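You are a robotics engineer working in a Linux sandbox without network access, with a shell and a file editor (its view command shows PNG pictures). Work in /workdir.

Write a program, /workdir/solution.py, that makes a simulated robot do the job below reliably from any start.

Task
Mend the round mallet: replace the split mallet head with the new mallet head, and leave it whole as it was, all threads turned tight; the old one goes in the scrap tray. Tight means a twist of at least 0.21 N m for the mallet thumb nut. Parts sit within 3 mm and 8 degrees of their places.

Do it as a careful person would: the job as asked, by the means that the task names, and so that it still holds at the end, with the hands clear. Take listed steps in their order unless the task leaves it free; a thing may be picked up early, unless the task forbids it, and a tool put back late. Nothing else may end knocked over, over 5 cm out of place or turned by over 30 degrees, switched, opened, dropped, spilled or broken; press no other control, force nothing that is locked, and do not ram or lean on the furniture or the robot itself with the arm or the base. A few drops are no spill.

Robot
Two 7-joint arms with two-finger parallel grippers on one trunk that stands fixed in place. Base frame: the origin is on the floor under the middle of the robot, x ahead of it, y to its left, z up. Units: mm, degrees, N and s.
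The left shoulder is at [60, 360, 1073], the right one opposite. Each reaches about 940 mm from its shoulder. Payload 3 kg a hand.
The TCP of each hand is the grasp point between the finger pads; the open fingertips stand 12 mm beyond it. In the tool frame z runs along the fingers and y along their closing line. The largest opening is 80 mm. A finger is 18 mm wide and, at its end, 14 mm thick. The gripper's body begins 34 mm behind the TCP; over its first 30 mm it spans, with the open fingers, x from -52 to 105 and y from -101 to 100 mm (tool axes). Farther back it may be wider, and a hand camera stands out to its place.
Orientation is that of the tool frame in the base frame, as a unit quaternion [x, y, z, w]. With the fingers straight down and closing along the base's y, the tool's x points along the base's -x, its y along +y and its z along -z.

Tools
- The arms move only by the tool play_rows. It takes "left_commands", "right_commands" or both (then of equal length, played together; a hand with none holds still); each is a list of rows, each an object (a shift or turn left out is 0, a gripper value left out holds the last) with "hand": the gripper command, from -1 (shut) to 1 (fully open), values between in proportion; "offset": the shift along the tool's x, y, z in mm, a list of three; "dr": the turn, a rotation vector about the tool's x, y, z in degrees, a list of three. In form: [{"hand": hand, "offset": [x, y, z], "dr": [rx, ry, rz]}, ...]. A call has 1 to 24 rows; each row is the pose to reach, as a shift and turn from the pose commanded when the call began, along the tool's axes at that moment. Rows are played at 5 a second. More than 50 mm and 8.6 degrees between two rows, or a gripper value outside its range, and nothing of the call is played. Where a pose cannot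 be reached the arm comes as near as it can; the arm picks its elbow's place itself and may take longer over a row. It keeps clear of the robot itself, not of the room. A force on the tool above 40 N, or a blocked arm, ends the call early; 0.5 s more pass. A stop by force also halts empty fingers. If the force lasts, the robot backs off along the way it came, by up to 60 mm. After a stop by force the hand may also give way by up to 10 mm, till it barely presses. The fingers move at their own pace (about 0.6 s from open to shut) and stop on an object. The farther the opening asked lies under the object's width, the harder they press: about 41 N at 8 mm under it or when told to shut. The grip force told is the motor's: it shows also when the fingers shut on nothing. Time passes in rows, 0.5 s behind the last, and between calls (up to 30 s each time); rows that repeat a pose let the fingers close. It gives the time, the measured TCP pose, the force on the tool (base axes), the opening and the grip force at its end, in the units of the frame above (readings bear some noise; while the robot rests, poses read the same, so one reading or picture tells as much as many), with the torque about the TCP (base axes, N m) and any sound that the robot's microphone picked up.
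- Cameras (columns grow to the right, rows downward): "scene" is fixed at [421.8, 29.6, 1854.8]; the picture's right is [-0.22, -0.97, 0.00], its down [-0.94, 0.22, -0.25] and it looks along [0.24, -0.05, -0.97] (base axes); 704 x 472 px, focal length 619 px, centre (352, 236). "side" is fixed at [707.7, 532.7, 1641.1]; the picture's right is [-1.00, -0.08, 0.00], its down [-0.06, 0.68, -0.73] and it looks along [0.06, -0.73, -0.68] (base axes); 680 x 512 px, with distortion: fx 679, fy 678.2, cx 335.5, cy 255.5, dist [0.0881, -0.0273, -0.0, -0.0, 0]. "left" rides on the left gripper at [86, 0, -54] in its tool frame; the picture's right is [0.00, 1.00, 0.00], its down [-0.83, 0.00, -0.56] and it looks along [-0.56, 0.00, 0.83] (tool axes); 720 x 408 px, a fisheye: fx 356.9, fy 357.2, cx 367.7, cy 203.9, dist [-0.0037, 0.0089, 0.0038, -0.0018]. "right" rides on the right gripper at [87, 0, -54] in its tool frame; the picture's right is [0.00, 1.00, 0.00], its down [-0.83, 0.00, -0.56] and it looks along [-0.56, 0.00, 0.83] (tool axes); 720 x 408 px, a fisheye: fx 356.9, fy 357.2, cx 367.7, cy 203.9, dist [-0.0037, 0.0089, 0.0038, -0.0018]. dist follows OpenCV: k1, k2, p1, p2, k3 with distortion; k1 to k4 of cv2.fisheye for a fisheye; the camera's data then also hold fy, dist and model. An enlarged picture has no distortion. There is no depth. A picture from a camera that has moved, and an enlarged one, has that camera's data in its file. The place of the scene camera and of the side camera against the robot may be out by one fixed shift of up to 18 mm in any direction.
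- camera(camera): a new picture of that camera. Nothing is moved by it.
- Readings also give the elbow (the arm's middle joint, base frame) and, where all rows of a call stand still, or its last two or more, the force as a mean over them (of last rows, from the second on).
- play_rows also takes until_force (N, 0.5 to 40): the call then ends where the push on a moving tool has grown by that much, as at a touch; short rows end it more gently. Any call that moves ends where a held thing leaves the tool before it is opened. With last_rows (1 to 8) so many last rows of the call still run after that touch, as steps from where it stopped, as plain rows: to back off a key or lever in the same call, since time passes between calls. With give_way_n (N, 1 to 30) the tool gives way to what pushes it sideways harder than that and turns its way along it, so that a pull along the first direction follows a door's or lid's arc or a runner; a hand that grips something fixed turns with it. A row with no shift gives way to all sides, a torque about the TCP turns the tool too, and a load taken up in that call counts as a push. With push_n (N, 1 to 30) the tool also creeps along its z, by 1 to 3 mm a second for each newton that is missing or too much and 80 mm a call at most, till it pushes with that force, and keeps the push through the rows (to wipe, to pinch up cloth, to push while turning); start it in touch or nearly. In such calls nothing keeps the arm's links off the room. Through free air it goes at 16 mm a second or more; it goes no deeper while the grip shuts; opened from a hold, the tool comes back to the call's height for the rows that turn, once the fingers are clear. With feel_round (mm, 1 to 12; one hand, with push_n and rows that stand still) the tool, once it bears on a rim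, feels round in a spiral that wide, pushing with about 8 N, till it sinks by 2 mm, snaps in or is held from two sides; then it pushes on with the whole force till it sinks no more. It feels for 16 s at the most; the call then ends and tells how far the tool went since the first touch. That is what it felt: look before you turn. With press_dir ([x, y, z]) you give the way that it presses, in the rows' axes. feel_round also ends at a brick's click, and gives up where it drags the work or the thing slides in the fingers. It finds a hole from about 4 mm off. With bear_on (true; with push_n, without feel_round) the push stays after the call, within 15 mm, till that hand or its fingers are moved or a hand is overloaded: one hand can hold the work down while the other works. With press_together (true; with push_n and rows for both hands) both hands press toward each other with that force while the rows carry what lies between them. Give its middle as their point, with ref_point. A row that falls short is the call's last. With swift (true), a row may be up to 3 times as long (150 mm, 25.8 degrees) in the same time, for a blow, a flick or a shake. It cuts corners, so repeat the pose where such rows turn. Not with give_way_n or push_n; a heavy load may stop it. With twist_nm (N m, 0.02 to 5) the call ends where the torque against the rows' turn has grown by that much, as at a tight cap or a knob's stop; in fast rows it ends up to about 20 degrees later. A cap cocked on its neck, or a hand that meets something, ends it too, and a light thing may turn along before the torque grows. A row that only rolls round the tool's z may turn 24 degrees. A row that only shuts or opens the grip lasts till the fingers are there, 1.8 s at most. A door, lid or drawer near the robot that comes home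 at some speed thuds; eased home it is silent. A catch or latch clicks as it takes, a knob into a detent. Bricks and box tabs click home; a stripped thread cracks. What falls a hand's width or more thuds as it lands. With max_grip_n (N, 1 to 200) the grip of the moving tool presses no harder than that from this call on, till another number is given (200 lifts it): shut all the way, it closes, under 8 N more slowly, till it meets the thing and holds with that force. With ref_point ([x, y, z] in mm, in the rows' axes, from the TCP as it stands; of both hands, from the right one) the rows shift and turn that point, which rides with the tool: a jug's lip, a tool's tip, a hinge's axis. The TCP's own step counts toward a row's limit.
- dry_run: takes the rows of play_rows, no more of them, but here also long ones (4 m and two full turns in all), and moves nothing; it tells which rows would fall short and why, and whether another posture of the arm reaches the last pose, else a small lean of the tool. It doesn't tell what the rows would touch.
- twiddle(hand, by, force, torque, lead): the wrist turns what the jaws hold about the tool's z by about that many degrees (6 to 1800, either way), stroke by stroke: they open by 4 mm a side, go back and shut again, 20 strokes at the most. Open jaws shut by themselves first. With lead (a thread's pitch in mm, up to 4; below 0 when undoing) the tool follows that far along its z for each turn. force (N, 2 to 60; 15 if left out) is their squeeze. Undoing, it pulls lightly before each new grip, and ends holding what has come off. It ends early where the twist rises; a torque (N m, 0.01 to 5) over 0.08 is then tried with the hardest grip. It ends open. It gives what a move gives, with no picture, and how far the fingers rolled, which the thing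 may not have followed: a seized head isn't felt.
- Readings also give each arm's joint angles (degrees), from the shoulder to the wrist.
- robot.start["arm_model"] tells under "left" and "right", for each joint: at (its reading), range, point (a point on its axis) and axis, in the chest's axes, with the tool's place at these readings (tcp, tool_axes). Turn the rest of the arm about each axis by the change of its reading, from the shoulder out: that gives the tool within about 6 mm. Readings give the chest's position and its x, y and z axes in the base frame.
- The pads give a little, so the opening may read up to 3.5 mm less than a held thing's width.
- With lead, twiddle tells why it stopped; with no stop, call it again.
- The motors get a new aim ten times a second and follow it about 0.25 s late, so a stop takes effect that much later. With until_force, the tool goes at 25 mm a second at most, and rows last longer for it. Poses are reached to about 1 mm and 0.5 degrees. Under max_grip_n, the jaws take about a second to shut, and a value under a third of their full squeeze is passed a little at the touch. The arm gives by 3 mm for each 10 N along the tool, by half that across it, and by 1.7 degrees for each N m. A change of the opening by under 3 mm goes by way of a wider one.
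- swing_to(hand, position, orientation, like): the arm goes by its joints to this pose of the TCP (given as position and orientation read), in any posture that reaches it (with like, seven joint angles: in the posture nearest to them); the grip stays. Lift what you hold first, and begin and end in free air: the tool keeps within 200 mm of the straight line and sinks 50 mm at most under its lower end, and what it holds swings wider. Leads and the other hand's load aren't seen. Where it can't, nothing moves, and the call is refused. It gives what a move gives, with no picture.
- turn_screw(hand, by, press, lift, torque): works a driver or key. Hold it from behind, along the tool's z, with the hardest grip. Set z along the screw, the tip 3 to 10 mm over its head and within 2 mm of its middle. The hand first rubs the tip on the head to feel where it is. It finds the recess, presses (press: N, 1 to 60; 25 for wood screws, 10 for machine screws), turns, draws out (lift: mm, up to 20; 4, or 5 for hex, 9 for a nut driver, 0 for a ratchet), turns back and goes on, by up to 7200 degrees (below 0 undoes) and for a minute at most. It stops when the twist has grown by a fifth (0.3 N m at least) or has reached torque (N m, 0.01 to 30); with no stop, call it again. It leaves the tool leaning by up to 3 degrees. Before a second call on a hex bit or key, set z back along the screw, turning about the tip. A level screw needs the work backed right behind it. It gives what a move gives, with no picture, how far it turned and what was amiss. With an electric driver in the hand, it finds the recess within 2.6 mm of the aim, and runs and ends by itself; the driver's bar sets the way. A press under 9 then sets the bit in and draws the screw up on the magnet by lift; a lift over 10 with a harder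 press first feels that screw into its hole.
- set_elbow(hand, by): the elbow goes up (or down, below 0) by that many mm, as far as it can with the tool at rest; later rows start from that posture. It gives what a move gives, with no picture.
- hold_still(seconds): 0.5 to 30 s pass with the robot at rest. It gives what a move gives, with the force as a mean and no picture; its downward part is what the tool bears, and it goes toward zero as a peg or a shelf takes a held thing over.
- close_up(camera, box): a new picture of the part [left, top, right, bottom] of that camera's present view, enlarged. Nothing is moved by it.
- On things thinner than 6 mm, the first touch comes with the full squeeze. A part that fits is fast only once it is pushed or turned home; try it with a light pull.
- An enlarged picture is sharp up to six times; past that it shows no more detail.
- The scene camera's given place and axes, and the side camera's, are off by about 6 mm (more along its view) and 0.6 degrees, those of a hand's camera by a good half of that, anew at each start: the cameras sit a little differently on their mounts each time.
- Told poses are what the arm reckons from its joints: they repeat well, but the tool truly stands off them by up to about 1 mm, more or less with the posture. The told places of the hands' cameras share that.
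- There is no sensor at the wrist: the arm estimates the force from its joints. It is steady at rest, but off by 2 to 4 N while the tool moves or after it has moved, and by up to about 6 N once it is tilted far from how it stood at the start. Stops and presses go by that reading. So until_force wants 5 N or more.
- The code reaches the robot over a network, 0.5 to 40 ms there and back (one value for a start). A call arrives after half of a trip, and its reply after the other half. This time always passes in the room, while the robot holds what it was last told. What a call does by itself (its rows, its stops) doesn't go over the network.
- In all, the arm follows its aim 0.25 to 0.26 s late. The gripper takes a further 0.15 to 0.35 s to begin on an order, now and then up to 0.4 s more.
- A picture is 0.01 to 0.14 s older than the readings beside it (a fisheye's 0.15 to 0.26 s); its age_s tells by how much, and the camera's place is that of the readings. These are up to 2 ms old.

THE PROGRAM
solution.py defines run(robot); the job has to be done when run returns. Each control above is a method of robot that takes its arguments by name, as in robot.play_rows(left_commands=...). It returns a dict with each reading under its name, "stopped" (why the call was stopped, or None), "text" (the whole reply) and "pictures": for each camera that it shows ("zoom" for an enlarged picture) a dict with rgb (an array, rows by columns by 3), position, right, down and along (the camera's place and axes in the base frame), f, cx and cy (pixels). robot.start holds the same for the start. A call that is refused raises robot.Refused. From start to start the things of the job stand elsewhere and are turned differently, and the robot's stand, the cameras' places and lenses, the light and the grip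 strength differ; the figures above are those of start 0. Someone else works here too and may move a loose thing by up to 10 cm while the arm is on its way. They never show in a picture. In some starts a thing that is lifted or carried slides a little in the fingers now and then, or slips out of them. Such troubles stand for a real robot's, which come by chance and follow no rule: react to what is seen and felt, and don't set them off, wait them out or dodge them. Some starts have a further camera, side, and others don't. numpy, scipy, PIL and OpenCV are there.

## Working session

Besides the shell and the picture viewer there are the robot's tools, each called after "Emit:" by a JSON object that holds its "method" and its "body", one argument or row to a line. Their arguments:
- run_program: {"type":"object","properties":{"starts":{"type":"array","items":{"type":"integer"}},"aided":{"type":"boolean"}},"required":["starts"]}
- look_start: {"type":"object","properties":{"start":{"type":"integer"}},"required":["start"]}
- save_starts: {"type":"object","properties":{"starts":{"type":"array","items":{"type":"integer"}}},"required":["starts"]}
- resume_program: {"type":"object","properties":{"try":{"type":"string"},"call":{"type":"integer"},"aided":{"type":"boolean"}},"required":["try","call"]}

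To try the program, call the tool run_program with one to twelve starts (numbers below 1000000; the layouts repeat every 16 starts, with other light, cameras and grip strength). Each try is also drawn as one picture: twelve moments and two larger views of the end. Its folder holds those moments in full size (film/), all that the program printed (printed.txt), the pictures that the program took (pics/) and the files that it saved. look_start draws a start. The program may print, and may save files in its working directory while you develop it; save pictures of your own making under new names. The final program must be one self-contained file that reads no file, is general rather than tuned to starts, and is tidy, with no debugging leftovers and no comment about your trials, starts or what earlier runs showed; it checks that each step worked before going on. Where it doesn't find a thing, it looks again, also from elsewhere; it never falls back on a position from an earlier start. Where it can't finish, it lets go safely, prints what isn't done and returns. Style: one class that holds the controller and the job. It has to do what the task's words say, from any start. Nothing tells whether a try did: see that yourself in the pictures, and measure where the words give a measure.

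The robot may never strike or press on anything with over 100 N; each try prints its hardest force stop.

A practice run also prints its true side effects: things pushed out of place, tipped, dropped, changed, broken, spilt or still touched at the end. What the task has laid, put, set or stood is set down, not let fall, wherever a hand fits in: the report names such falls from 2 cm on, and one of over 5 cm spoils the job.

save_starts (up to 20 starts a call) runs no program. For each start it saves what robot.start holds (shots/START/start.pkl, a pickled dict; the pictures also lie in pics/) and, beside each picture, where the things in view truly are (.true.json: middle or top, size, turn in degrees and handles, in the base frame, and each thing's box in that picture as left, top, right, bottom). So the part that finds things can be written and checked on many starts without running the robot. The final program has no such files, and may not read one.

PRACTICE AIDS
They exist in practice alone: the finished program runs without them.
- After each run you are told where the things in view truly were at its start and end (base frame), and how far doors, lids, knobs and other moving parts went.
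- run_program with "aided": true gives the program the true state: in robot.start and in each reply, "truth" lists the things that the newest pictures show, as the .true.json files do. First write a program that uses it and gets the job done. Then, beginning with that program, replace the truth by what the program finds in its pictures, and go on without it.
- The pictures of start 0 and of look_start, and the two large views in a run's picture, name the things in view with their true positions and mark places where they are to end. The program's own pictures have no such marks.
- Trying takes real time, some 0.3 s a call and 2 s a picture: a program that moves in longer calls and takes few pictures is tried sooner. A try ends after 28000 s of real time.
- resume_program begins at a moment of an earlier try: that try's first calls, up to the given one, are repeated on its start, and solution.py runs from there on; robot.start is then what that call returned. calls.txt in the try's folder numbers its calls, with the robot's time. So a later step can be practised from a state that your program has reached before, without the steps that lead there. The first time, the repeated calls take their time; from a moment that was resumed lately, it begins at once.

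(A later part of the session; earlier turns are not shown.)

Emit:
{"method": "run_program", "body": {
  "starts": [144,145,146,147,148,149,150,151,152,153,154,155],
  "aided": true
}}

```text
start 144: the program ran to its end; ended at 475 s after 291 calls; force stops 0; side effects: mallet head old was dropped, not set down; picture: runs/033_start144/film.png
truly, at the start (base frame, mm): new mallet head middle [644.0, 53.0, 886.0], turned 139.0 degrees; brass hoop middle [615.0, -80.0, 1031.0], turned -90.0 degrees; crown washer middle [615.0, -80.0, 1044.0], turned -90.0 degrees; mallet thumb nut middle [615.0, -80.0, 1057.0], turned -90.0 degrees; split mallet head middle [615.0, -80.0, 1002.0], turned -90.0 degrees; mallet scrap top [738.0, -103.0, 854.0], turned -140.0 degrees
truly, at the end (base frame, mm): new mallet head middle [644.0, 53.0, 886.0], turned 139.0 degrees; brass hoop middle [800.0, 341.0, 857.0], turned -43.0 degrees; crown washer middle [675.0, 366.0, 856.0], turned -51.0 degrees; mallet thumb nut middle [600.0, -211.0, 857.0], turned 152.0 degrees; split mallet head middle [690.0, -92.0, 895.0], turned -84.0 degrees; mallet scrap top [737.0, -103.0, 854.0], turned -140.0 degrees
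Trying again: stopped in row 6 (right hand): the held thing left the tool; the commanded pose is now the measured one.
Trying again: no hand can get at the split head.
Trying again: no hand can get at the split head.
Trying again: no hand can get at the split head.
Trying again: no hand can get at the split head.
Stopped: no hand can get at the split head. Not done: put the split head in the tray, put the new head on, put the hoop on, put the washer on, screw the nut tight, check the tray.

start 145: the program ran to its end; ended at 498 s after 259 calls; force stops 0; side effects: none; picture: runs/033_start145/film.png
truly, at the start (base frame, mm): new mallet head middle [732.0, 90.0, 886.0], turned 161.0 degrees; brass hoop middle [665.0, -80.0, 1031.0], turned -90.0 degrees; crown washer middle [665.0, -80.0, 1044.0], turned -90.0 degrees; mallet thumb nut middle [665.0, -80.0, 1057.0], turned -90.0 degrees; split mallet head middle [665.0, -80.0, 1002.0], turned -90.0 degrees; mallet scrap top [867.0, -65.0, 854.0], turned 91.0 degrees; mallet handle middle [665.0, -80.0, 961.0], turned -90.0 degrees
truly, at the end (base frame, mm): new mallet head middle [665.0, -80.0, 1002.0], turned 160.0 degrees; brass hoop middle [665.0, -81.0, 1031.0], turned -90.0 degrees; crown washer middle [665.0, -80.0, 1044.0], turned -91.0 degrees; mallet thumb nut middle [665.0, -80.0, 1057.0], turned 119.0 degrees; split mallet head middle [864.0, -72.0, 890.0], turned -79.0 degrees; mallet scrap top [867.0, -65.0, 854.0], turned 91.0 degrees
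Done: the mallet has its new head and a tight nut, and the split head is in the tray.

start 146: the program ran to its end; ended at 479 s after 263 calls; force stops 0; side effects: none; picture: runs/033_start146/film.png
truly, at the start (base frame, mm): new mallet head middle [745.0, 4.0, 886.0], turned -178.0 degrees; brass hoop middle [615.0, -130.0, 1031.0], turned -90.0 degrees; crown washer middle [615.0, -130.0, 1044.0], turned -90.0 degrees; mallet thumb nut middle [615.0, -130.0, 1057.0], turned -90.0 degrees; split mallet head middle [615.0, -130.0, 1002.0], turned -90.0 degrees; mallet scrap top [830.0, -253.0, 854.0], turned -90.0 degrees; mallet handle middle [615.0, -130.0, 961.0], turned -90.0 degrees
truly, at the end (base frame, mm): new mallet head middle [615.0, -131.0, 1002.0], turned 174.0 degrees; brass hoop middle [615.0, -131.0, 1031.0], turned -91.0 degrees; crown washer middle [615.0, -131.0, 1044.0], turned -91.0 degrees; mallet thumb nut middle [615.0, -130.0, 1057.0], turned 82.0 degrees; split mallet head middle [835.0, -251.0, 890.0], turned -119.0 degrees; mallet scrap top [830.0, -253.0, 854.0], turned -90.0 degrees
Done: the mallet has its new head and a tight nut, and the split head is in the tray.

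start 147: the program ran to its end; ended at 523 s after 297 calls; force stops 0; side effects: none; picture: runs/033_start147/film.png
truly, at the start (base frame, mm): new mallet head middle [663.0, 101.0, 886.0], turned -48.0 degrees; brass hoop middle [565.0, -30.0, 1031.0], turned -90.0 degrees; crown washer middle [565.0, -30.0, 1044.0], turned -90.0 degrees; mallet thumb nut middle [565.0, -30.0, 1057.0], turned -90.0 degrees; split mallet head middle [565.0, -30.0, 1002.0], turned -90.0 degrees; mallet scrap top [718.0, -74.0, 854.0], turned 173.0 degrees; mallet handle middle [565.0, -30.0, 961.0], turned -90.0 degrees
truly, at the end (base frame, mm): new mallet head middle [565.0, -30.0, 1002.0], turned -65.0 degrees; brass hoop middle [565.0, -29.0, 1031.0], turned -91.0 degrees; crown washer middle [565.0, -29.0, 1044.0], turned -93.0 degrees; mallet thumb nut middle [565.0, -30.0, 1057.0], turned -53.0 degrees; split mallet head middle [720.0, -75.0, 890.0], turned -99.0 degrees; mallet scrap top [718.0, -74.0, 854.0], turned 173.0 degrees
Done: the mallet has its new head and a tight nut, and the split head is in the tray.

start 148: the program ran to its end; ended at 482 s after 256 calls; force stops 0; side effects: none; picture: runs/033_start148/film.png
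truly, at the start (base frame, mm): new mallet head middle [556.0, -28.0, 886.0], turned 84.0 degrees; brass hoop middle [565.0, -130.0, 1031.0], turned -90.0 degrees; crown washer middle [565.0, -130.0, 1044.0], turned -90.0 degrees; mallet thumb nut middle [565.0, -130.0, 1057.0], turned -90.0 degrees; split mallet head middle [565.0, -130.0, 1002.0], turned -90.0 degrees; mallet scrap top [753.0, -128.0, 854.0], turned 140.0 degrees; mallet handle middle [565.0, -130.0, 961.0], turned -90.0 degrees
truly, at the end (base frame, mm): new mallet head middle [565.0, -130.0, 1002.0], turned 76.0 degrees; brass hoop middle [566.0, -129.0, 1031.0], turned -90.0 degrees; crown washer middle [565.0, -130.0, 1044.0], turned -90.0 degrees; mallet thumb nut middle [565.0, -130.0, 1057.0], turned -113.0 degrees; split mallet head middle [756.0, -128.0, 890.0], turned -110.0 degrees; mallet scrap top [753.0, -128.0, 854.0], turned 140.0 degrees
Done: the mallet has its new head and a tight nut, and the split head is in the tray.

start 149: the program ran to its end; ended at 707 s after 388 calls; force stops 0; side effects: none; picture: runs/033_start149/film.png
truly, at the start (base frame, mm): new mallet head middle [579.0, 108.0, 886.0], turned 167.0 degrees; brass hoop middle [565.0, -30.0, 1031.0], turned -90.0 degrees; crown washer middle [565.0, -30.0, 1044.0], turned -90.0 degrees; mallet thumb nut middle [565.0, -30.0, 1057.0], turned -90.0 degrees; split mallet head middle [565.0, -30.0, 1002.0], turned -90.0 degrees; mallet scrap top [693.0, -73.0, 854.0], turned 7.0 degrees; mallet handle middle [565.0, -30.0, 961.0], turned -90.0 degrees
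truly, at the end (base frame, mm): new mallet head middle [565.0, -30.0, 1002.0], turned 153.0 degrees; brass hoop middle [565.0, -31.0, 1031.0], turned -100.0 degrees; crown washer middle [566.0, -30.0, 1044.0], turned -80.0 degrees; mallet thumb nut middle [565.0, -30.0, 1057.0], turned -50.0 degrees; split mallet head middle [697.0, -71.0, 890.0], turned -80.0 degrees; mallet scrap top [693.0, -73.0, 854.0], turned 7.0 degrees
Trying again: stopped in row 12 (left hand): the held thing left the tool; the commanded pose is now the measured one.
Trying again: the hoop is not where it was.
Trying again: stopped in row 14 (left hand): the held thing left the tool; the commanded pose is now the measured one.
Trying again: stopped in row 14 (left hand): the held thing left the tool; the commanded pose is now the measured one.
Trying again: stopped in row 14 (left hand): the held thing left the tool; the commanded pose is now the measured one.
Trying again: stopped in row 13 (left hand): the held thing left the tool; the commanded pose is now the measured one.
Done: the mallet has its new head and a tight nut, and the split head is in the tray.

start 150: the program ran to its end; ended at 534 s after 282 calls; force stops 0; side effects: none; picture: runs/033_start150/film.png
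truly, at the start (base frame, mm): new mallet head middle [786.0, 8.0, 886.0], turned -168.0 degrees; brass hoop middle [615.0, -130.0, 1031.0], turned -90.0 degrees; crown washer middle [615.0, -130.0, 1044.0], turned -90.0 degrees; mallet thumb nut middle [615.0, -130.0, 1057.0], turned -90.0 degrees; split mallet head middle [615.0, -130.0, 1002.0], turned -90.0 degrees; mallet scrap top [830.0, -253.0, 854.0], turned -90.0 degrees; mallet handle middle [615.0, -130.0, 961.0], turned -90.0 degrees
truly, at the end (base frame, mm): new mallet head middle [615.0, -130.0, 1002.0], turned 173.0 degrees; brass hoop middle [615.0, -130.0, 1031.0], turned -85.0 degrees; crown washer middle [614.0, -130.0, 1044.0], turned -91.0 degrees; mallet thumb nut middle [615.0, -130.0, 1057.0], turned 58.0 degrees; split mallet head middle [837.0, -255.0, 890.0], turned -118.0 degrees; mallet scrap top [830.0, -253.0, 854.0], turned -90.0 degrees
Trying again: the hoop is not where it was.
Done: the mallet has its new head and a tight nut, and the split head is in the tray.

start 151: the program ran to its end; ended at 495 s after 260 calls; force stops 0; side effects: none; picture: runs/033_start151/film.png
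truly, at the start (base frame, mm): new mallet head middle [681.0, -131.0, 886.0], turned 133.0 degrees; brass hoop middle [565.0, -30.0, 1031.0], turned -90.0 degrees; crown washer middle [565.0, -30.0, 1044.0], turned -90.0 degrees; mallet thumb nut middle [565.0, -30.0, 1057.0], turned -90.0 degrees; split mallet head middle [565.0, -30.0, 1002.0], turned -90.0 degrees; mallet scrap top [789.0, 105.0, 854.0], turned 13.0 degrees; mallet handle middle [565.0, -30.0, 961.0], turned -90.0 degrees
truly, at the end (base frame, mm): new mallet head middle [565.0, -30.0, 1002.0], turned 143.0 degrees; brass hoop middle [566.0, -30.0, 1031.0], turned -83.0 degrees; crown washer middle [565.0, -30.0, 1044.0], turned -92.0 degrees; mallet thumb nut middle [565.0, -30.0, 1057.0], turned -139.0 degrees; split mallet head middle [795.0, 108.0, 890.0], turned -51.0 degrees; mallet scrap top [789.0, 105.0, 854.0], turned 13.0 degrees
Done: the mallet has its new head and a tight nut, and the split head is in the tray.

start 152: the program ran to its end; ended at 527 s after 289 calls; force stops 0; side effects: none; picture: runs/033_start152/film.png
truly, at the start (base frame, mm): new mallet head middle [686.0, 48.0, 886.0], turned -82.0 degrees; brass hoop middle [615.0, -80.0, 1031.0], turned -90.0 degrees; crown washer middle [615.0, -80.0, 1044.0], turned -90.0 degrees; mallet thumb nut middle [615.0, -80.0, 1057.0], turned -90.0 degrees; split mallet head middle [615.0, -80.0, 1002.0], turned -90.0 degrees; mallet scrap top [826.0, -81.0, 854.0], turned 20.0 degrees; mallet handle middle [615.0, -80.0, 961.0], turned -90.0 degrees
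truly, at the end (base frame, mm): new mallet head middle [614.0, -79.0, 1002.0], turned -105.0 degrees; brass hoop middle [615.0, -79.0, 1031.0], turned -88.0 degrees; crown washer middle [615.0, -79.0, 1044.0], turned -87.0 degrees; mallet thumb nut middle [615.0, -80.0, 1057.0], turned 67.0 degrees; split mallet head middle [833.0, -78.0, 890.0], turned -126.0 degrees; mallet scrap top [826.0, -81.0, 854.0], turned 20.0 degrees
Trying again: the new head is not where it was.
Done: the mallet has its new head and a tight nut, and the split head is in the tray.

start 153: the program ran to its end; ended at 415 s after 253 calls; force stops 0; side effects: none; picture: runs/033_start153/film.png
truly, at the start (base frame, mm): new mallet head middle [732.0, 135.0, 886.0], turned 167.0 degrees; brass hoop middle [565.0, -30.0, 1031.0], turned -90.0 degrees; crown washer middle [565.0, -30.0, 1044.0], turned -90.0 degrees; mallet thumb nut middle [565.0, -30.0, 1057.0], turned -90.0 degrees; split mallet head middle [565.0, -30.0, 1002.0], turned -90.0 degrees; mallet scrap top [694.0, -30.0, 854.0], turned -156.0 degrees; mallet handle middle [565.0, -30.0, 961.0], turned -90.0 degrees
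truly, at the end (base frame, mm): new mallet head middle [732.0, 135.0, 886.0], turned 167.0 degrees; brass hoop middle [565.0, -30.0, 1031.0], turned -89.0 degrees; crown washer middle [565.0, -30.0, 1044.0], turned -89.0 degrees; mallet thumb nut middle [687.0, -437.0, 755.0], turned 0.0 degrees; split mallet head middle [565.0, -30.0, 1002.0], turned -89.0 degrees; mallet scrap top [694.0, -30.0, 854.0], turned -156.0 degrees
Trying again: stopped in row 10 (right hand): the held thing left the tool; the commanded pose is now the measured one.
Trying again: the nut is not where it was.
Trying again: the nut is not where it was.
Trying again: no hand can get at the nut.
Trying again: the nut is not where it was.
Stopped: no hand can get at the nut. Not done: take the nut off, take the washer off, take the hoop off, put the split head in the tray, put the new head on, put the hoop on, put the washer on, screw the nut tight, check the tray.

start 154: the program ran to its end; ended at 457 s after 250 calls; force stops 0; side effects: none; picture: runs/033_start154/film.png
truly, at the start (base frame, mm): new mallet head middle [639.0, 42.0, 886.0], turned 105.0 degrees; brass hoop middle [565.0, 20.0, 1031.0], turned -90.0 degrees; crown washer middle [565.0, 20.0, 1044.0], turned -90.0 degrees; mallet thumb nut middle [565.0, 20.0, 1057.0], turned -90.0 degrees; split mallet head middle [565.0, 20.0, 1002.0], turned -90.0 degrees; mallet scrap top [765.0, 72.0, 854.0], turned -8.0 degrees; mallet handle middle [565.0, 20.0, 961.0], turned -90.0 degrees
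truly, at the end (base frame, mm): new mallet head middle [565.0, 20.0, 1002.0], turned 114.0 degrees; brass hoop middle [565.0, 19.0, 1031.0], turned -95.0 degrees; crown washer middle [566.0, 19.0, 1044.0], turned -90.0 degrees; mallet thumb nut middle [565.0, 20.0, 1057.0], turned -176.0 degrees; split mallet head middle [770.0, 72.0, 890.0], turned -31.0 degrees; mallet scrap top [765.0, 72.0, 854.0], turned -9.0 degrees
Trying again: the hoop is not where it was.
Done: the mallet has its new head and a tight nut, and the split head is in the tray.

start 155: the program ran to its end; ended at 481 s after 262 calls; force stops 0; side effects: none; picture: runs/033_start155/film.png
truly, at the start (base frame, mm): new mallet head middle [738.0, 135.0, 886.0], turned 121.0 degrees; brass hoop middle [615.0, 20.0, 1031.0], turned -90.0 degrees; crown washer middle [615.0, 20.0, 1044.0], turned -90.0 degrees; mallet thumb nut middle [615.0, 20.0, 1057.0], turned -90.0 degrees; split mallet head middle [615.0, 20.0, 1002.0], turned -90.0 degrees; mallet scrap top [763.0, -26.0, 854.0], turned 84.0 degrees; mallet handle middle [615.0, 20.0, 961.0], turned -90.0 degrees
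truly, at the end (base frame, mm): new mallet head middle [615.0, 19.0, 1002.0], turned 91.0 degrees; brass hoop middle [615.0, 20.0, 1031.0], turned -91.0 degrees; crown washer middle [615.0, 20.0, 1044.0], turned -91.0 degrees; mallet thumb nut middle [615.0, 20.0, 1057.0], turned 24.0 degrees; split mallet head middle [769.0, -25.0, 890.0], turned -98.0 degrees; mallet scrap top [763.0, -26.0, 854.0], turned 84.0 degrees
Done: the mallet has its new head and a tight nut, and the split head is in the tray.
```

View /workdir/runs/033_start144/film.png

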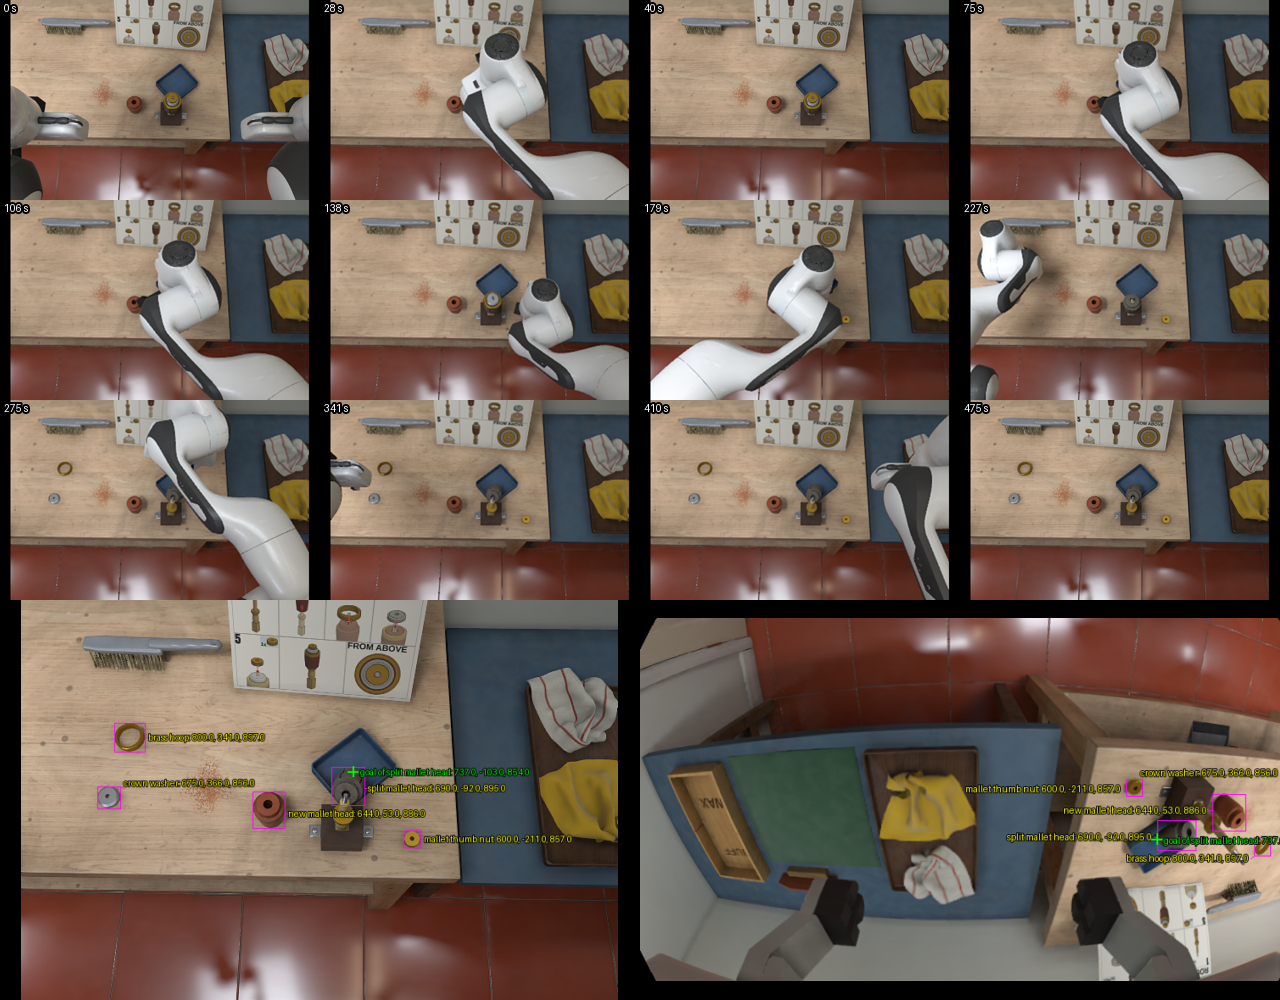

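View /workdir/runs/033_start153/film.png

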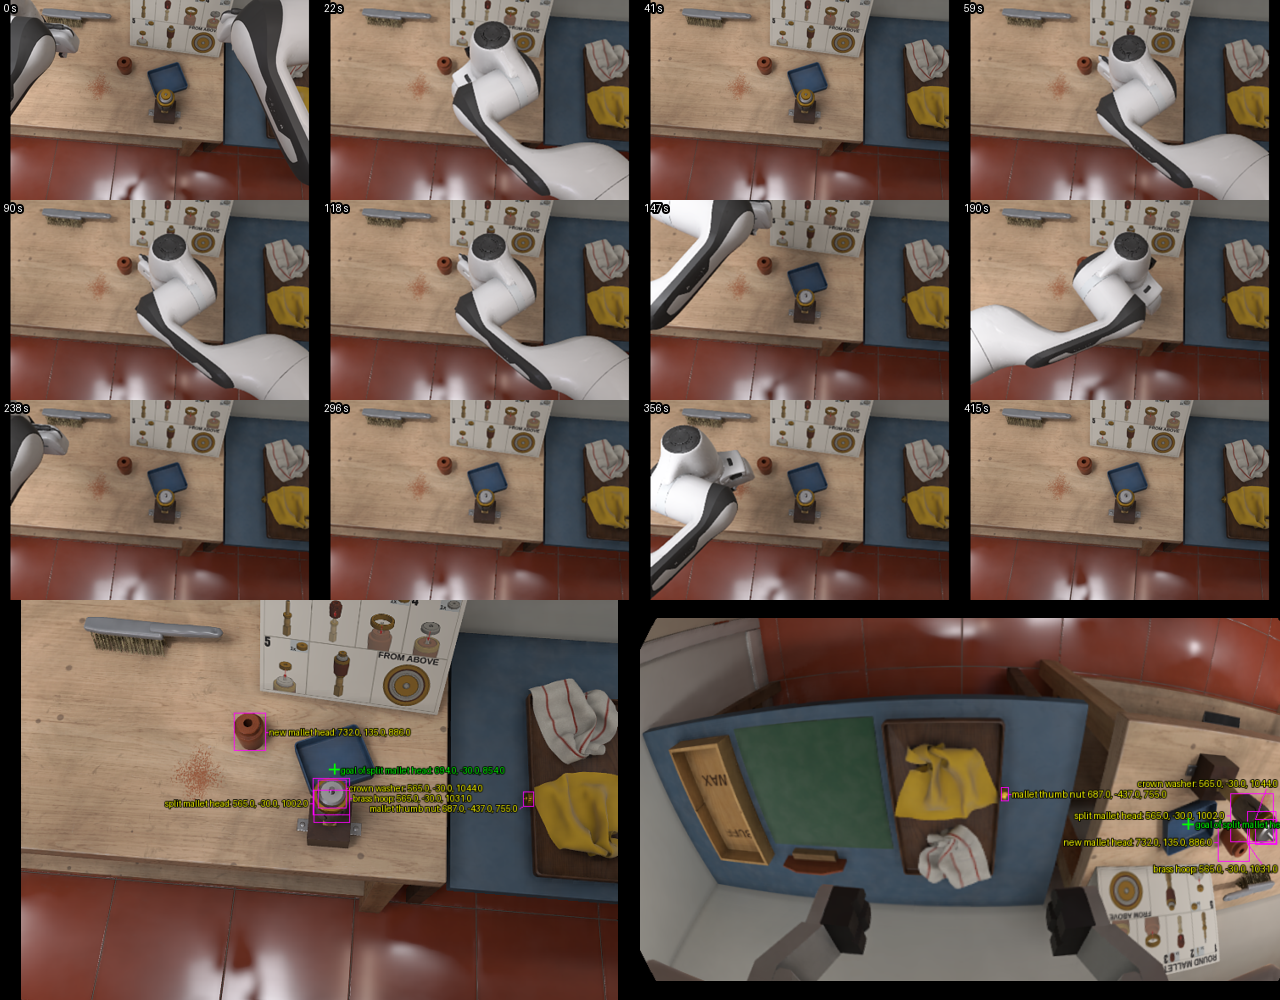

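```bash
cd /workdir && python dev/slips.py 'runs/033_*'; grep -n "transfer split head" -A75 runs/033_start144/trace.txt | cut -c1-260 | grep -v "fit#" | head -70
```

```text
033_start144 split head tray    hand 143 from mallet z1125 lands  75 from mallet,  67 from hand, z842 tilt 46 | carry stopped in row 6 (right hand): the held thing left the
033_start144 split head tray    hand  84 from mallet z1111 lands  75 from mallet,   8 from hand, z842 tilt 46 | pick no hand can get at the split head')
033_start144 split head tray    hand 244 from mallet z1243 lands  75 from mallet, 253 from hand, z842 tilt 46 | pick no hand can get at the split head')
033_start144 split head tray    hand  91 from mallet z1242 lands  75 from mallet,  74 from hand, z842 tilt 46 | pick no hand can get at the split head')
033_start144 split head tray    hand 222 from mallet z1242 lands  75 from mallet, 235 from hand, z842 tilt 46 | pick no hand can get at the split head')
033_start149 hoop bench         hand 448 from mallet z908 lands 449 from mallet,   1 from hand, z850 tilt 0 | set_down stopped in row 12 (left hand): the held thing left 
033_start149 hoop bench         hand 452 from mallet z906 lands 503 from mallet,  92 from hand, z850 tilt 0 | pick the hoop is not where it was')
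033_start149 hoop bench         hand 503 from mallet z1087 lands 504 from mallet,   1 from hand, z850 tilt 0 | carry stopped in row 14 (left hand): the held thing left the
033_start149 hoop mallet        hand 449 from mallet z1110 lands 449 from mallet,   1 from hand, z850 tilt 0 | carry stopped in row 14 (left hand): the held thing left the
033_start149 washer mallet      hand 435 from mallet z1109 lands 435 from mallet,   1 from hand, z850 tilt 0 | carry stopped in row 14 (left hand): the held thing left the
033_start149 washer mallet      hand 436 from mallet z1068 lands 438 from mallet,   4 from hand, z850 tilt 0 | carry stopped in row 13 (left hand): the held thing left the
033_start150 hoop mallet        hand 390 from mallet z906 lands 434 from mallet,  84 from hand, z850 tilt 0 | pick the hoop is not where it was')
033_start152 new head mallet    hand 148 from mallet z966 lands 184 from mallet,  65 from hand, z850 tilt 0 | pick the new head is not where it was')
033_start153 nut bench          hand  55 from mallet z1110 lands 424 from mallet, 368 from hand, z735 tilt 90 | carry stopped in row 10 (right hand): the held thing left th
033_start153 nut bench          hand 199 from mallet z907 lands 424 from mallet, 228 from hand, z735 tilt 90 | pick the nut is not where it was')
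033_start153 nut bench          hand 204 from mallet z906 lands 424 from mallet, 234 from hand, z735 tilt 90 | pick the nut is not where it was')
033_start153 nut bench          hand 270 from mallet z1243 lands 424 from mallet, 173 from hand, z735 tilt 90 | pick no hand can get at the nut')
033_start153 nut bench          hand 161 from mallet z907 lands 424 from mallet, 581 from hand, z735 tilt 90 | pick the nut is not where it was')
033_start154 hoop mallet        hand 423 from mallet z905 lands 490 from mallet,  95 from hand, z850 tilt 0 | pick the hoop is not where it was')
242: 229.4  > transfer split head tray
243- 229.4   > pick split head tray
244- 229.4    > plan split head [612.8 -81.2 965.1] [0. 0. 1.] tray
245- 229.4    < plan (right,yaw57/lean0.0)
246- 239.5    > see_top split head
247- 239.5     pic#30 call 120 right zoom [(newhea,[644,53],850),(brahoo,[800,341],850),(crowas,[675,366],850),(malnut,[600,-211],850),(splhea,[615,-80],966),(malhan,[615,-80],858)]
249- 239.5     colour#30 right split head 0.91 -0.07 -0.05 -1.21
251- 239.5    < see_top True
252- 239.5       raised -0.03 collar [615.7 -79.2 966.5]
253- 240.8    > feel_to [ 615.7  -79.2 1038.7] yaw57/lean0.3
254- 243.9      play r 13 {'until_force': 7} [ 616.   -78.8 1038.9] F [-0.4 -1.8 -1.2] Tz 0.07 w 75.0 g 0.1 q [-10  19  41 104 -14  63 -21] 
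255- 245.5     play r 1  [ 615.9  -78.7 1039. ] F [-0.9 -1.3 -0.8] Tz 0.1 w 42.9 g 39.7 q [-10  19  41 104 -14  63 -21] 
256- 245.5    > lift_off split head
257- 246.8     pic#31 call 125 right zoom [(newhea,[644,53],850),(brahoo,[800,341],850),(crowas,[675,366],850),(malnut,[600,-211],850),(splhea,[615,-80],1002),(malhan,[615,-80],858)]
260- 246.8    < lift_off True
261- 246.8   > set_down tray
262- 246.8    > carry tray
263- 251.1      play r 6  [ 756.8 -102.  1125. ] F [-1.6 -1.3 -2.7] Tz -0.04 w 0.0 g 30.6 q [  2  45  37  50 -25  91 -51] ['heard: thud', 'stopped in row 6 (right hand): the held thing left the tool; the commanded pose is now the measured one']
264- 251.1     !! carry RuntimeError('stopped in row 6 (right hand): the held thing left the tool; the commanded pose is now the measured one')
265- 251.1    !! set_down RuntimeError('stopped in row 6 (right hand): the held thing left the tool; the commanded pose is now the measured one')
266- 251.1   > recover split head
267- 252.7     play r 1  [ 756.8 -102.  1125. ] F [-2.1 -0.9 -2.4] Tz 0.0 w 75.0 g 0.2 q [  2  45  37  50 -25  91 -51] 
268- 255.0    > see_top split head range(0, 103, 5)
269- 255.0     pic#32 call 130 right zoom [(newhea,[644,53],850),(brahoo,[800,341],850),(crowas,[675,366],850),(malnut,[600,-211],850),(splhea,[690,-92],842,46),(malhan,[615,-80],858)]
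291- 255.0    < see_top False cpu2.0
292- 255.0       raised 0.00 collar [615.7 -79.2 966.5]
293- 255.0    > survey split head
294- 260.4     pic#33 call 132 scene wide 
295- 260.4     > look_at scene split head [707.5 -92.5 849.1]
296- 260.4      pic#34 call 133 scene zoom [(newhea,[644,53],850),(brahoo,[800,341],850),(crowas,[675,366],850),(malnut,[600,-211],850),(splhea,[690,-92],842,46)]
311- 260.4      colour#34 scene split head 0.93 -0.09 -0.10 -0.61
312- 260.4     < look_at (0.37,([692.5 -93.3 927.4],[ 0.1  0.  -1. ])) cpu1.3
313- 260.4     > look_at scene split head [1075.  -292.5  849.1]
314- 260.4      pic#35 call 134 scene zoom [(newhea,[644,53],850),(brahoo,[800,341],850),(crowas,[675,366],850),(malnut,[600,-211],850),(splhea,[690,-92],842,46)]
```

```bash
cd /workdir && cat dev/slips.py; ls runs | sed 's/_start/ /' | awk '{a[$1]=a[$1]" "$2} END{for(k in a) print k,a[k]}' | sort; python dev/slips.py 'runs/0[23]*' | grep -v "not where it was\|no hand can\|on purpose" | cut -c1-170
```

```text
import re,sys,glob,numpy as np
key={'nut':'malnut','washer':'crowas','hoop':'brahoo','split head':'splhea','new head':'newhea'}
for d in sorted(sum((glob.glob(a) for a in sys.argv[1:]),[])):
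    try: L=open(d+'/trace.txt').read().split('\n')
    except OSError: continue
    M=[re.search(r'malhan,\[([-\d]+),([-\d]+)',l) for l in L]; M=[m for m in M if m]
    if not M: continue
    M=np.array(M[0].groups(),float); tr=''
    for i,l in enumerate(L):
        if '> transfer' in l: tr=l.split('transfer ')[1]
        if '> recover' in l:
            part=l.split('recover ')[1].strip(); why=[x for x in L[i-4:i] if '!!' in x]
            pos=[re.search(r'\[ *([-\d.]+) +([-\d.]+) +([-\d.]+) *\] F',x) for x in L[i:i+3]]; pos=[p for p in pos if p]
            p=np.array(pos[0].groups(),float) if pos else np.zeros(3)
            land=[re.search(key[part]+r',\[([-\d]+),([-\d]+)\],(\d+),?(\d*)',x) for x in L[i:i+80]]; land=[x for x in land if x]
            s=''
            if land: q=np.array(land[0].groups()[:2],float); s='lands %3d from mallet, %3d from hand, z%s tilt %s'%(np.linalg.norm(q-M),np.linalg.norm(q-p[:2]),land[0][3],land[0][4] or 0)
            w=why[0].split('!! ')[1].replace("RuntimeError('",'').replace('; the commanded pose is now the measured one','')[:60] if why else ''
            print(d[5:],'%-18s'%tr,'hand %3d from mallet z%d'%(np.linalg.norm(p[:2]-M),p[2]),s,'|',w)
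002  0
003  0
004  0
005  0 16
006  0 2 3 4 5 6 7 8
008  0 14 16 2
009  0 14 16 2
010  14
011  0 17 18 21 23 24 26 28
012  17
013  17
014  0 1 24 9
015  1
016  1
017  11 13 2 3
018  11 13 2 3
019  10 12 15 2
020  100 101 102 103 104 105 106 107 108 109 110 111
021  109
022  109
023  109
024  103 104 107 109
025  107 111
026  111
027  108 111
028  112 113 114 115 116 117 118 119 120 121 122 123
029  124 125 126
030  124 125 126 129
031  125 130 131 132 133 134 135 136 137 138 139 143
032  129 130 132 142
033  144 145 146 147 148 149 150 151 152 153 154 155
020_start101 hoop bench         hand 358 from mallet z1109 lands 357 from mallet,   0 from hand, z850 tilt 0 | set_down stopped in row 1 (left hand): the held thing left 
020_start103 hoop bench         hand 308 from mallet z1109 lands 184 from mallet, 123 from hand, z850 tilt 0 | carry stopped in row 11 (left hand): the held thing left th
020_start105 split head tray    hand   0 from mallet z1159 lands   1 from mallet,   1 from hand, z966 tilt 0 | carry stopped in row 6 (left hand): the held thing left the
020_start105 nut mallet         hand 133 from mallet z1007 lands 124 from mallet,  47 from hand, z850 tilt 180 | carry stopped in row 9 (right hand): the held thing left 
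020_start109 nut bench          hand 134 from mallet z1110 lands 134 from mallet,   0 from hand, z850 tilt 0 | set_down stopped in row 1 (right hand): the held thing left
020_start109 nut mallet         hand   0 from mallet z1111 lands   0 from mallet,   0 from hand, z1055 tilt 0 | tighten the nut does not sit on the washer')
024_start103 washer bench       hand 145 from mallet z909 lands 144 from mallet,   1 from hand, z850 tilt 0 | set_down stopped in row 12 (left hand): the held thing left 
024_start103 washer bench       hand 145 from mallet z1111 lands 144 from mallet,   1 from hand, z850 tilt 0 | carry stopped in row 14 (left hand): the held thing left th
024_start103 washer bench       hand 145 from mallet z1049 lands 143 from mallet,   1 from hand, z850 tilt 0 | carry stopped in row 12 (left hand): the held thing left th
024_start109 hoop mallet        hand 199 from mallet z1049 lands 203 from mallet,   4 from hand, z850 tilt 0 | carry stopped in row 12 (left hand): the held thing left th
027_start108 nut bench          hand 142 from mallet z907 lands 148 from mallet,   8 from hand, z850 tilt 0 | set_down stopped in row 12 (right hand): the held thing left
027_start108 nut bench          hand 148 from mallet z988 lands 146 from mallet,   3 from hand, z850 tilt 0 | carry stopped in row 8 (right hand): the held thing left the
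028_start112 washer bench       hand 143 from mallet z1110 lands   1 from mallet, 142 from hand, z1038 tilt 0 | set_down drop')
028_start112 hoop bench         hand   2 from mallet z1109 lands   1 from mallet,   3 from hand, z1024 tilt 0 | set_down drop')
028_start112 new head mallet    hand   0 from mallet z1159  | slide_on drop')
028_start113 washer bench       hand   3 from mallet z1110 lands   1 from mallet,   2 from hand, z1038 tilt 0 | set_down drop')
028_start113 hoop bench         hand   1 from mallet z1110 lands   0 from mallet,   1 from hand, z1024 tilt 0 | set_down drop')
028_start113 split head tray    hand 144 from mallet z1161 lands 300 from mallet, 156 from hand, z850 tilt 0 | set_down drop')
028_start114 washer bench       hand 143 from mallet z1110 lands 222 from mallet,  91 from hand, z850 tilt 0 | set_down drop')
028_start114 hoop bench         hand   2 from mallet z1110 lands   0 from mallet,   2 from hand, z1024 tilt 0 | set_down drop')
028_start114 split head tray    hand 143 from mallet z1159 lands   0 from mallet, 143 from hand, z966 tilt 0 | set_down drop')
028_start115 nut bench          hand   0 from mallet z1111 lands 108 from mallet, 108 from hand, z850 tilt 180 | set_down drop')
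028_start115 hoop bench         hand 144 from mallet z1110  | set_down drop')
028_start116 nut bench          hand 144 from mallet z1111 lands  69 from mallet,  74 from hand, z847 tilt 15 | set_down drop')
028_start116 nut bench          hand 133 from mallet z1110 lands 1541 from mallet, 1473 from hand, z0 tilt 180 | carry stopped in row 5 (right hand): the held thing left 
028_start117 new head mallet    hand   1 from mallet z1160 lands  94 from mallet,  95 from hand, z843 tilt 88 | slide_on drop')
028_start118 hoop bench         hand   1 from mallet z1110 lands   0 from mallet,   1 from hand, z1024 tilt 0 | set_down drop')
028_start118 new head mallet    hand   1 from mallet z1160 lands 698 from mallet, 699 from hand, z835 tilt 85 | slide_on drop')
028_start119 new head mallet    hand   1 from mallet z1159  | slide_on drop')
028_start120 washer bench       hand 145 from mallet z1111 lands   0 from mallet, 145 from hand, z1038 tilt 0 | set_down drop')
028_start120 hoop bench         hand 143 from mallet z1109  | set_down drop')
028_start121 nut bench          hand 145 from mallet z1111 lands  65 from mallet, 123 from hand, z850 tilt 180 | set_down drop')
028_start121 washer bench       hand 144 from mallet z1110 lands   0 from mallet, 144 from hand, z1038 tilt 0 | set_down drop')
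028_start121 hoop bench         hand   2 from mallet z1111 lands   0 from mallet,   2 from hand, z1024 tilt 0 | set_down drop')
028_start121 split head tray    hand 128 from mallet z1158 lands 237 from mallet, 110 from hand, z835 tilt 85 | set_down drop')
028_start122 nut bench          hand   2 from mallet z1110 lands 108 from mallet, 105 from hand, z850 tilt 0 | set_down drop')
028_start122 washer bench       hand 143 from mallet z1110 lands 103 from mallet,  40 from hand, z850 tilt 0 | set_down drop')
028_start122 washer bench       hand 370 from mallet z1111 lands 390 from mallet,  19 from hand, z850 tilt 0 | set_down stopped in row 1 (left hand): the held thing left 
028_start122 hoop bench         hand 248 from mallet z1109 lands 199 from mallet,  55 from hand, z850 tilt 0 | carry stopped in row 9 (left hand): the held thing left the
028_start122 split head tray    hand   1 from mallet z1159 lands   0 from mallet,   1 from hand, z966 tilt 0 | set_down drop')
028_start122 new head mallet    hand   0 from mallet z1160 lands 181 from mallet, 181 from hand, z854 tilt 180 | slide_on drop')
028_start122 new head mallet    hand   1 from mallet z1161  | slide_on the new head is not in the fingers as it should be'
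028_start123 washer bench       hand   0 from mallet z1110 lands   1 from mallet,   0 from hand, z1038 tilt 0 | set_down stopped in row 4 (left hand): the held thing left
028_start123 hoop bench         hand 144 from mallet z1110  | set_down drop')
029_start124 hoop bench         hand  14 from mallet z1111 lands   1 from mallet,  14 from hand, z1024 tilt 0 | carry stopped in row 2 (right hand): the held thing left t
029_start124 hoop mallet        hand 369 from mallet z979 lands 369 from mallet,   1 from hand, z850 tilt 0 | carry stopped in row 8 (left hand): the held thing left the 
029_start124 hoop mallet        hand 565 from mallet z0 lands   2 from mallet, 564 from hand, z1088 tilt 1 | slide_on the mallet does not look as it should')
029_start124 hoop mallet        hand 565 from mallet z0 lands   1 from mallet, 565 from hand, z1088 tilt 1 | slide_on the mallet does not look as it should')
029_start124 hoop mallet        hand 565 from mallet z0 lands   2 from mallet, 565 from hand, z1088 tilt 1 | slide_on the mallet does not look as it should')
029_start124 hoop mallet        hand 565 from mallet z0 lands   2 from mallet, 564 from hand, z1089 tilt 1 | slide_on the mallet does not look as it should')
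029_start125 split head tray    hand 251 from mallet z971 lands 254 from mallet,   3 from hand, z854 tilt 0 | set_down the split head does not stand where it was put')
029_start126 washer bench       hand 626 from mallet z0 lands 162 from mallet, 763 from hand, z894 tilt 0 | carry stopped in row 6 (left hand): the force on the tool pa
029_start126 washer bench       hand 626 from mallet z0 lands 162 from mallet, 763 from hand, z894 tilt 0 | carry the arm does not reach its pose')
029_start126 washer bench       hand 626 from mallet z0 lands 162 from mallet, 763 from hand, z894 tilt 0 | carry the arm does not reach its pose')
029_start126 washer bench       hand 626 from mallet z0 lands 162 from mallet, 763 from hand, z894 tilt 0 | carry the arm does not reach its pose')
029_start126 washer bench       hand 626 from mallet z0 lands 162 from mallet, 763 from hand, z894 tilt 0 | carry stopped in row 2 (left hand): the force on the tool pa
030_start129 washer mallet      hand 246 from mallet z985 lands 245 from mallet,   2 from hand, z850 tilt 0 | carry stopped in row 8 (left hand): the held thing left the 
031_start125 hoop mallet        hand 396 from mallet z1110 lands 395 from mallet,   0 from hand, z850 tilt 0 | carry stopped in row 14 (left hand): the held thing left th
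031_start125 washer mallet      hand 149 from mallet z1110 lands 152 from mallet,   5 from hand, z850 tilt 0 | carry stopped in row 14 (left hand): the held thing left th
031_start134 washer bench       hand 628 from mallet z0 lands 171 from mallet, 625 from hand, z895 tilt 0 | set_down the washer is not in the fingers as it should be')
031_start134 washer bench       hand 628 from mallet z0 lands 171 from mallet, 626 from hand, z895 tilt 0 | set_down the washer is not in the fingers as it should be')
031_start135 hoop bench         hand 322 from mallet z1110 lands 217 from mallet, 145 from hand, z850 tilt 180 | carry stopped in row 12 (left hand): the held thing left 
031_start135 nut mallet         hand 156 from mallet z1031 lands 219 from mallet,  72 from hand, z850 tilt 180 | carry stopped in row 11 (right hand): the held thing left
031_start136 nut bench          hand 134 from mallet z1109 lands 102 from mallet,  31 from hand, z850 tilt 0 | carry stopped in row 16 (right hand): the held thing left t
031_start136 nut bench          hand 102 from mallet z1007 lands 122 from mallet,  41 from hand, z850 tilt 180 | carry stopped in row 9 (right hand): the held thing left 
031_start136 new head mallet    hand 145 from mallet z1078 lands 176 from mallet,  46 from hand, z846 tilt 85 | carry stopped in row 10 (left hand): the held thing left t
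031_start136 new head mallet    hand 620 from mallet z0  | hand_over the arm does not reach its pose')
031_start136 new head mallet    hand 620 from mallet z0  | hand_over the arm does not reach its pose')
031_start136 new head mallet    hand 620 from mallet z0  | hand_over the arm does not reach its pose')
031_start136 new head mallet    hand 620 from mallet z0  | hand_over the arm does not reach its pose')
031_start137 nut bench          hand   1 from mallet z1110 lands 243 from mallet, 242 from hand, z0 tilt 180 | carry stopped in row 1 (right hand): the held thing left th
031_start138 nut bench          hand   0 from mallet z1110 lands   0 from mallet,   0 from hand, z1057 tilt 0 | carry stopped in row 2 (left hand): the held thing left th
031_start138 nut bench          hand 144 from mallet z908 lands 146 from mallet,   1 from hand, z850 tilt 0 | set_down the nut is not in the fingers as it should be')
031_start138 washer mallet      hand 339 from mallet z973 lands 339 from mallet,   0 from hand, z850 tilt 0 | carry stopped in row 8 (left hand): the held thing left the 
031_start138 washer mallet      hand 339 from mallet z973 lands 338 from mallet,   0 from hand, z850 tilt 0 | carry stopped in row 8 (left hand): the held thing left the 
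031_start138 nut mallet         hand 145 from mallet z988 lands 133 from mallet,  43 from hand, z850 tilt 180 | carry stopped in row 8 (left hand): the held thing left th
031_start138 nut mallet         hand 132 from mallet z1107 lands 126 from mallet,  11 from hand, z850 tilt 180 | hand_over stopped in row 14 (left hand): the held thing l
031_start138 nut mallet         hand  55 from mallet z1190 lands  90 from mallet,  52 from hand, z850 tilt 180 | hand_over stopped in row 8 (left hand): the held thing le
031_start139 nut bench          hand 369 from mallet z1018 lands 371 from mallet,   3 from hand, z850 tilt 0 | set_down stopped in row 7 (left hand): the held thing left 
031_start139 split head tray    hand 158 from mallet z970 lands 158 from mallet,   0 from hand, z854 tilt 0 | set_down the split head does not stand where it was put')
031_start139 hoop mallet        hand 457 from mallet z1110 lands 457 from mallet,   1 from hand, z850 tilt 0 | carry stopped in row 14 (left hand): the held thing left th
032_start129 nut bench          hand 441 from mallet z864 lands 442 from mallet,   0 from hand, z850 tilt 180 | 
032_start129 washer bench       hand 440 from mallet z951 lands 442 from mallet,   1 from hand, z850 tilt 0 | set_down stopped in row 11 (left hand): the held thing left 
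032_start129 hoop bench         hand 155 from mallet z867 lands 156 from mallet,   0 from hand, z850 tilt 180 | 
032_start129 split head tray    hand   1 from mallet z1077 lands   0 from mallet,   1 from hand, z966 tilt 0 | lift_off the fingers did not get the split head')
032_start129 split head tray    hand 207 from mallet z891 lands 226 from mallet,  23 from hand, z894 tilt 0 | 
032_start130 nut bench          hand 449 from mallet z863 lands 449 from mallet,   1 from hand, z850 tilt 180 | 
032_start130 hoop bench         hand 321 from mallet z864 lands 321 from mallet,   0 from hand, z850 tilt 180 | 
032_start130 split head tray    hand 145 from mallet z1054 lands 146 from mallet,  23 from hand, z835 tilt 85 | 
032_start132 nut bench          hand 426 from mallet z864 lands 425 from mallet,   1 from hand, z850 tilt 180 | 
032_start132 hoop bench         hand 370 from mallet z864 lands 370 from mallet,   0 from hand, z850 tilt 180 | 
032_start132 split head tray    hand 579 from mallet z0 lands 193 from mallet, 768 from hand, z1072 tilt 0 | 
032_start132 new head mallet    hand 457 from mallet z1055 lands 482 from mallet,  28 from hand, z835 tilt 85 | 
032_start142 nut bench          hand 120 from mallet z1215 lands 280 from mallet, 274 from hand, z0 tilt 0 | hand_over stopped in row 22 (left hand): the held thing left
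033_start144 split head tray    hand 143 from mallet z1125 lands  75 from mallet,  67 from hand, z842 tilt 46 | carry stopped in row 6 (right hand): the held thing left t
033_start149 hoop bench         hand 448 from mallet z908 lands 449 from mallet,   1 from hand, z850 tilt 0 | set_down stopped in row 12 (left hand): the held thing left 
033_start149 hoop bench         hand 503 from mallet z1087 lands 504 from mallet,   1 from hand, z850 tilt 0 | carry stopped in row 14 (left hand): the held thing left th
033_start149 hoop mallet        hand 449 from mallet z1110 lands 449 from mallet,   1 from hand, z850 tilt 0 | carry stopped in row 14 (left hand): the held thing left th
033_start149 washer mallet      hand 435 from mallet z1109 lands 435 from mallet,   1 from hand, z850 tilt 0 | carry stopped in row 14 (left hand): the held thing left th
033_start149 washer mallet      hand 436 from mallet z1068 lands 438 from mallet,   4 from hand, z850 tilt 0 | carry stopped in row 13 (left hand): the held thing left th
033_start153 nut bench          hand  55 from mallet z1110 lands 424 from mallet, 368 from hand, z735 tilt 90 | carry stopped in row 10 (right hand): the held thing left 
```

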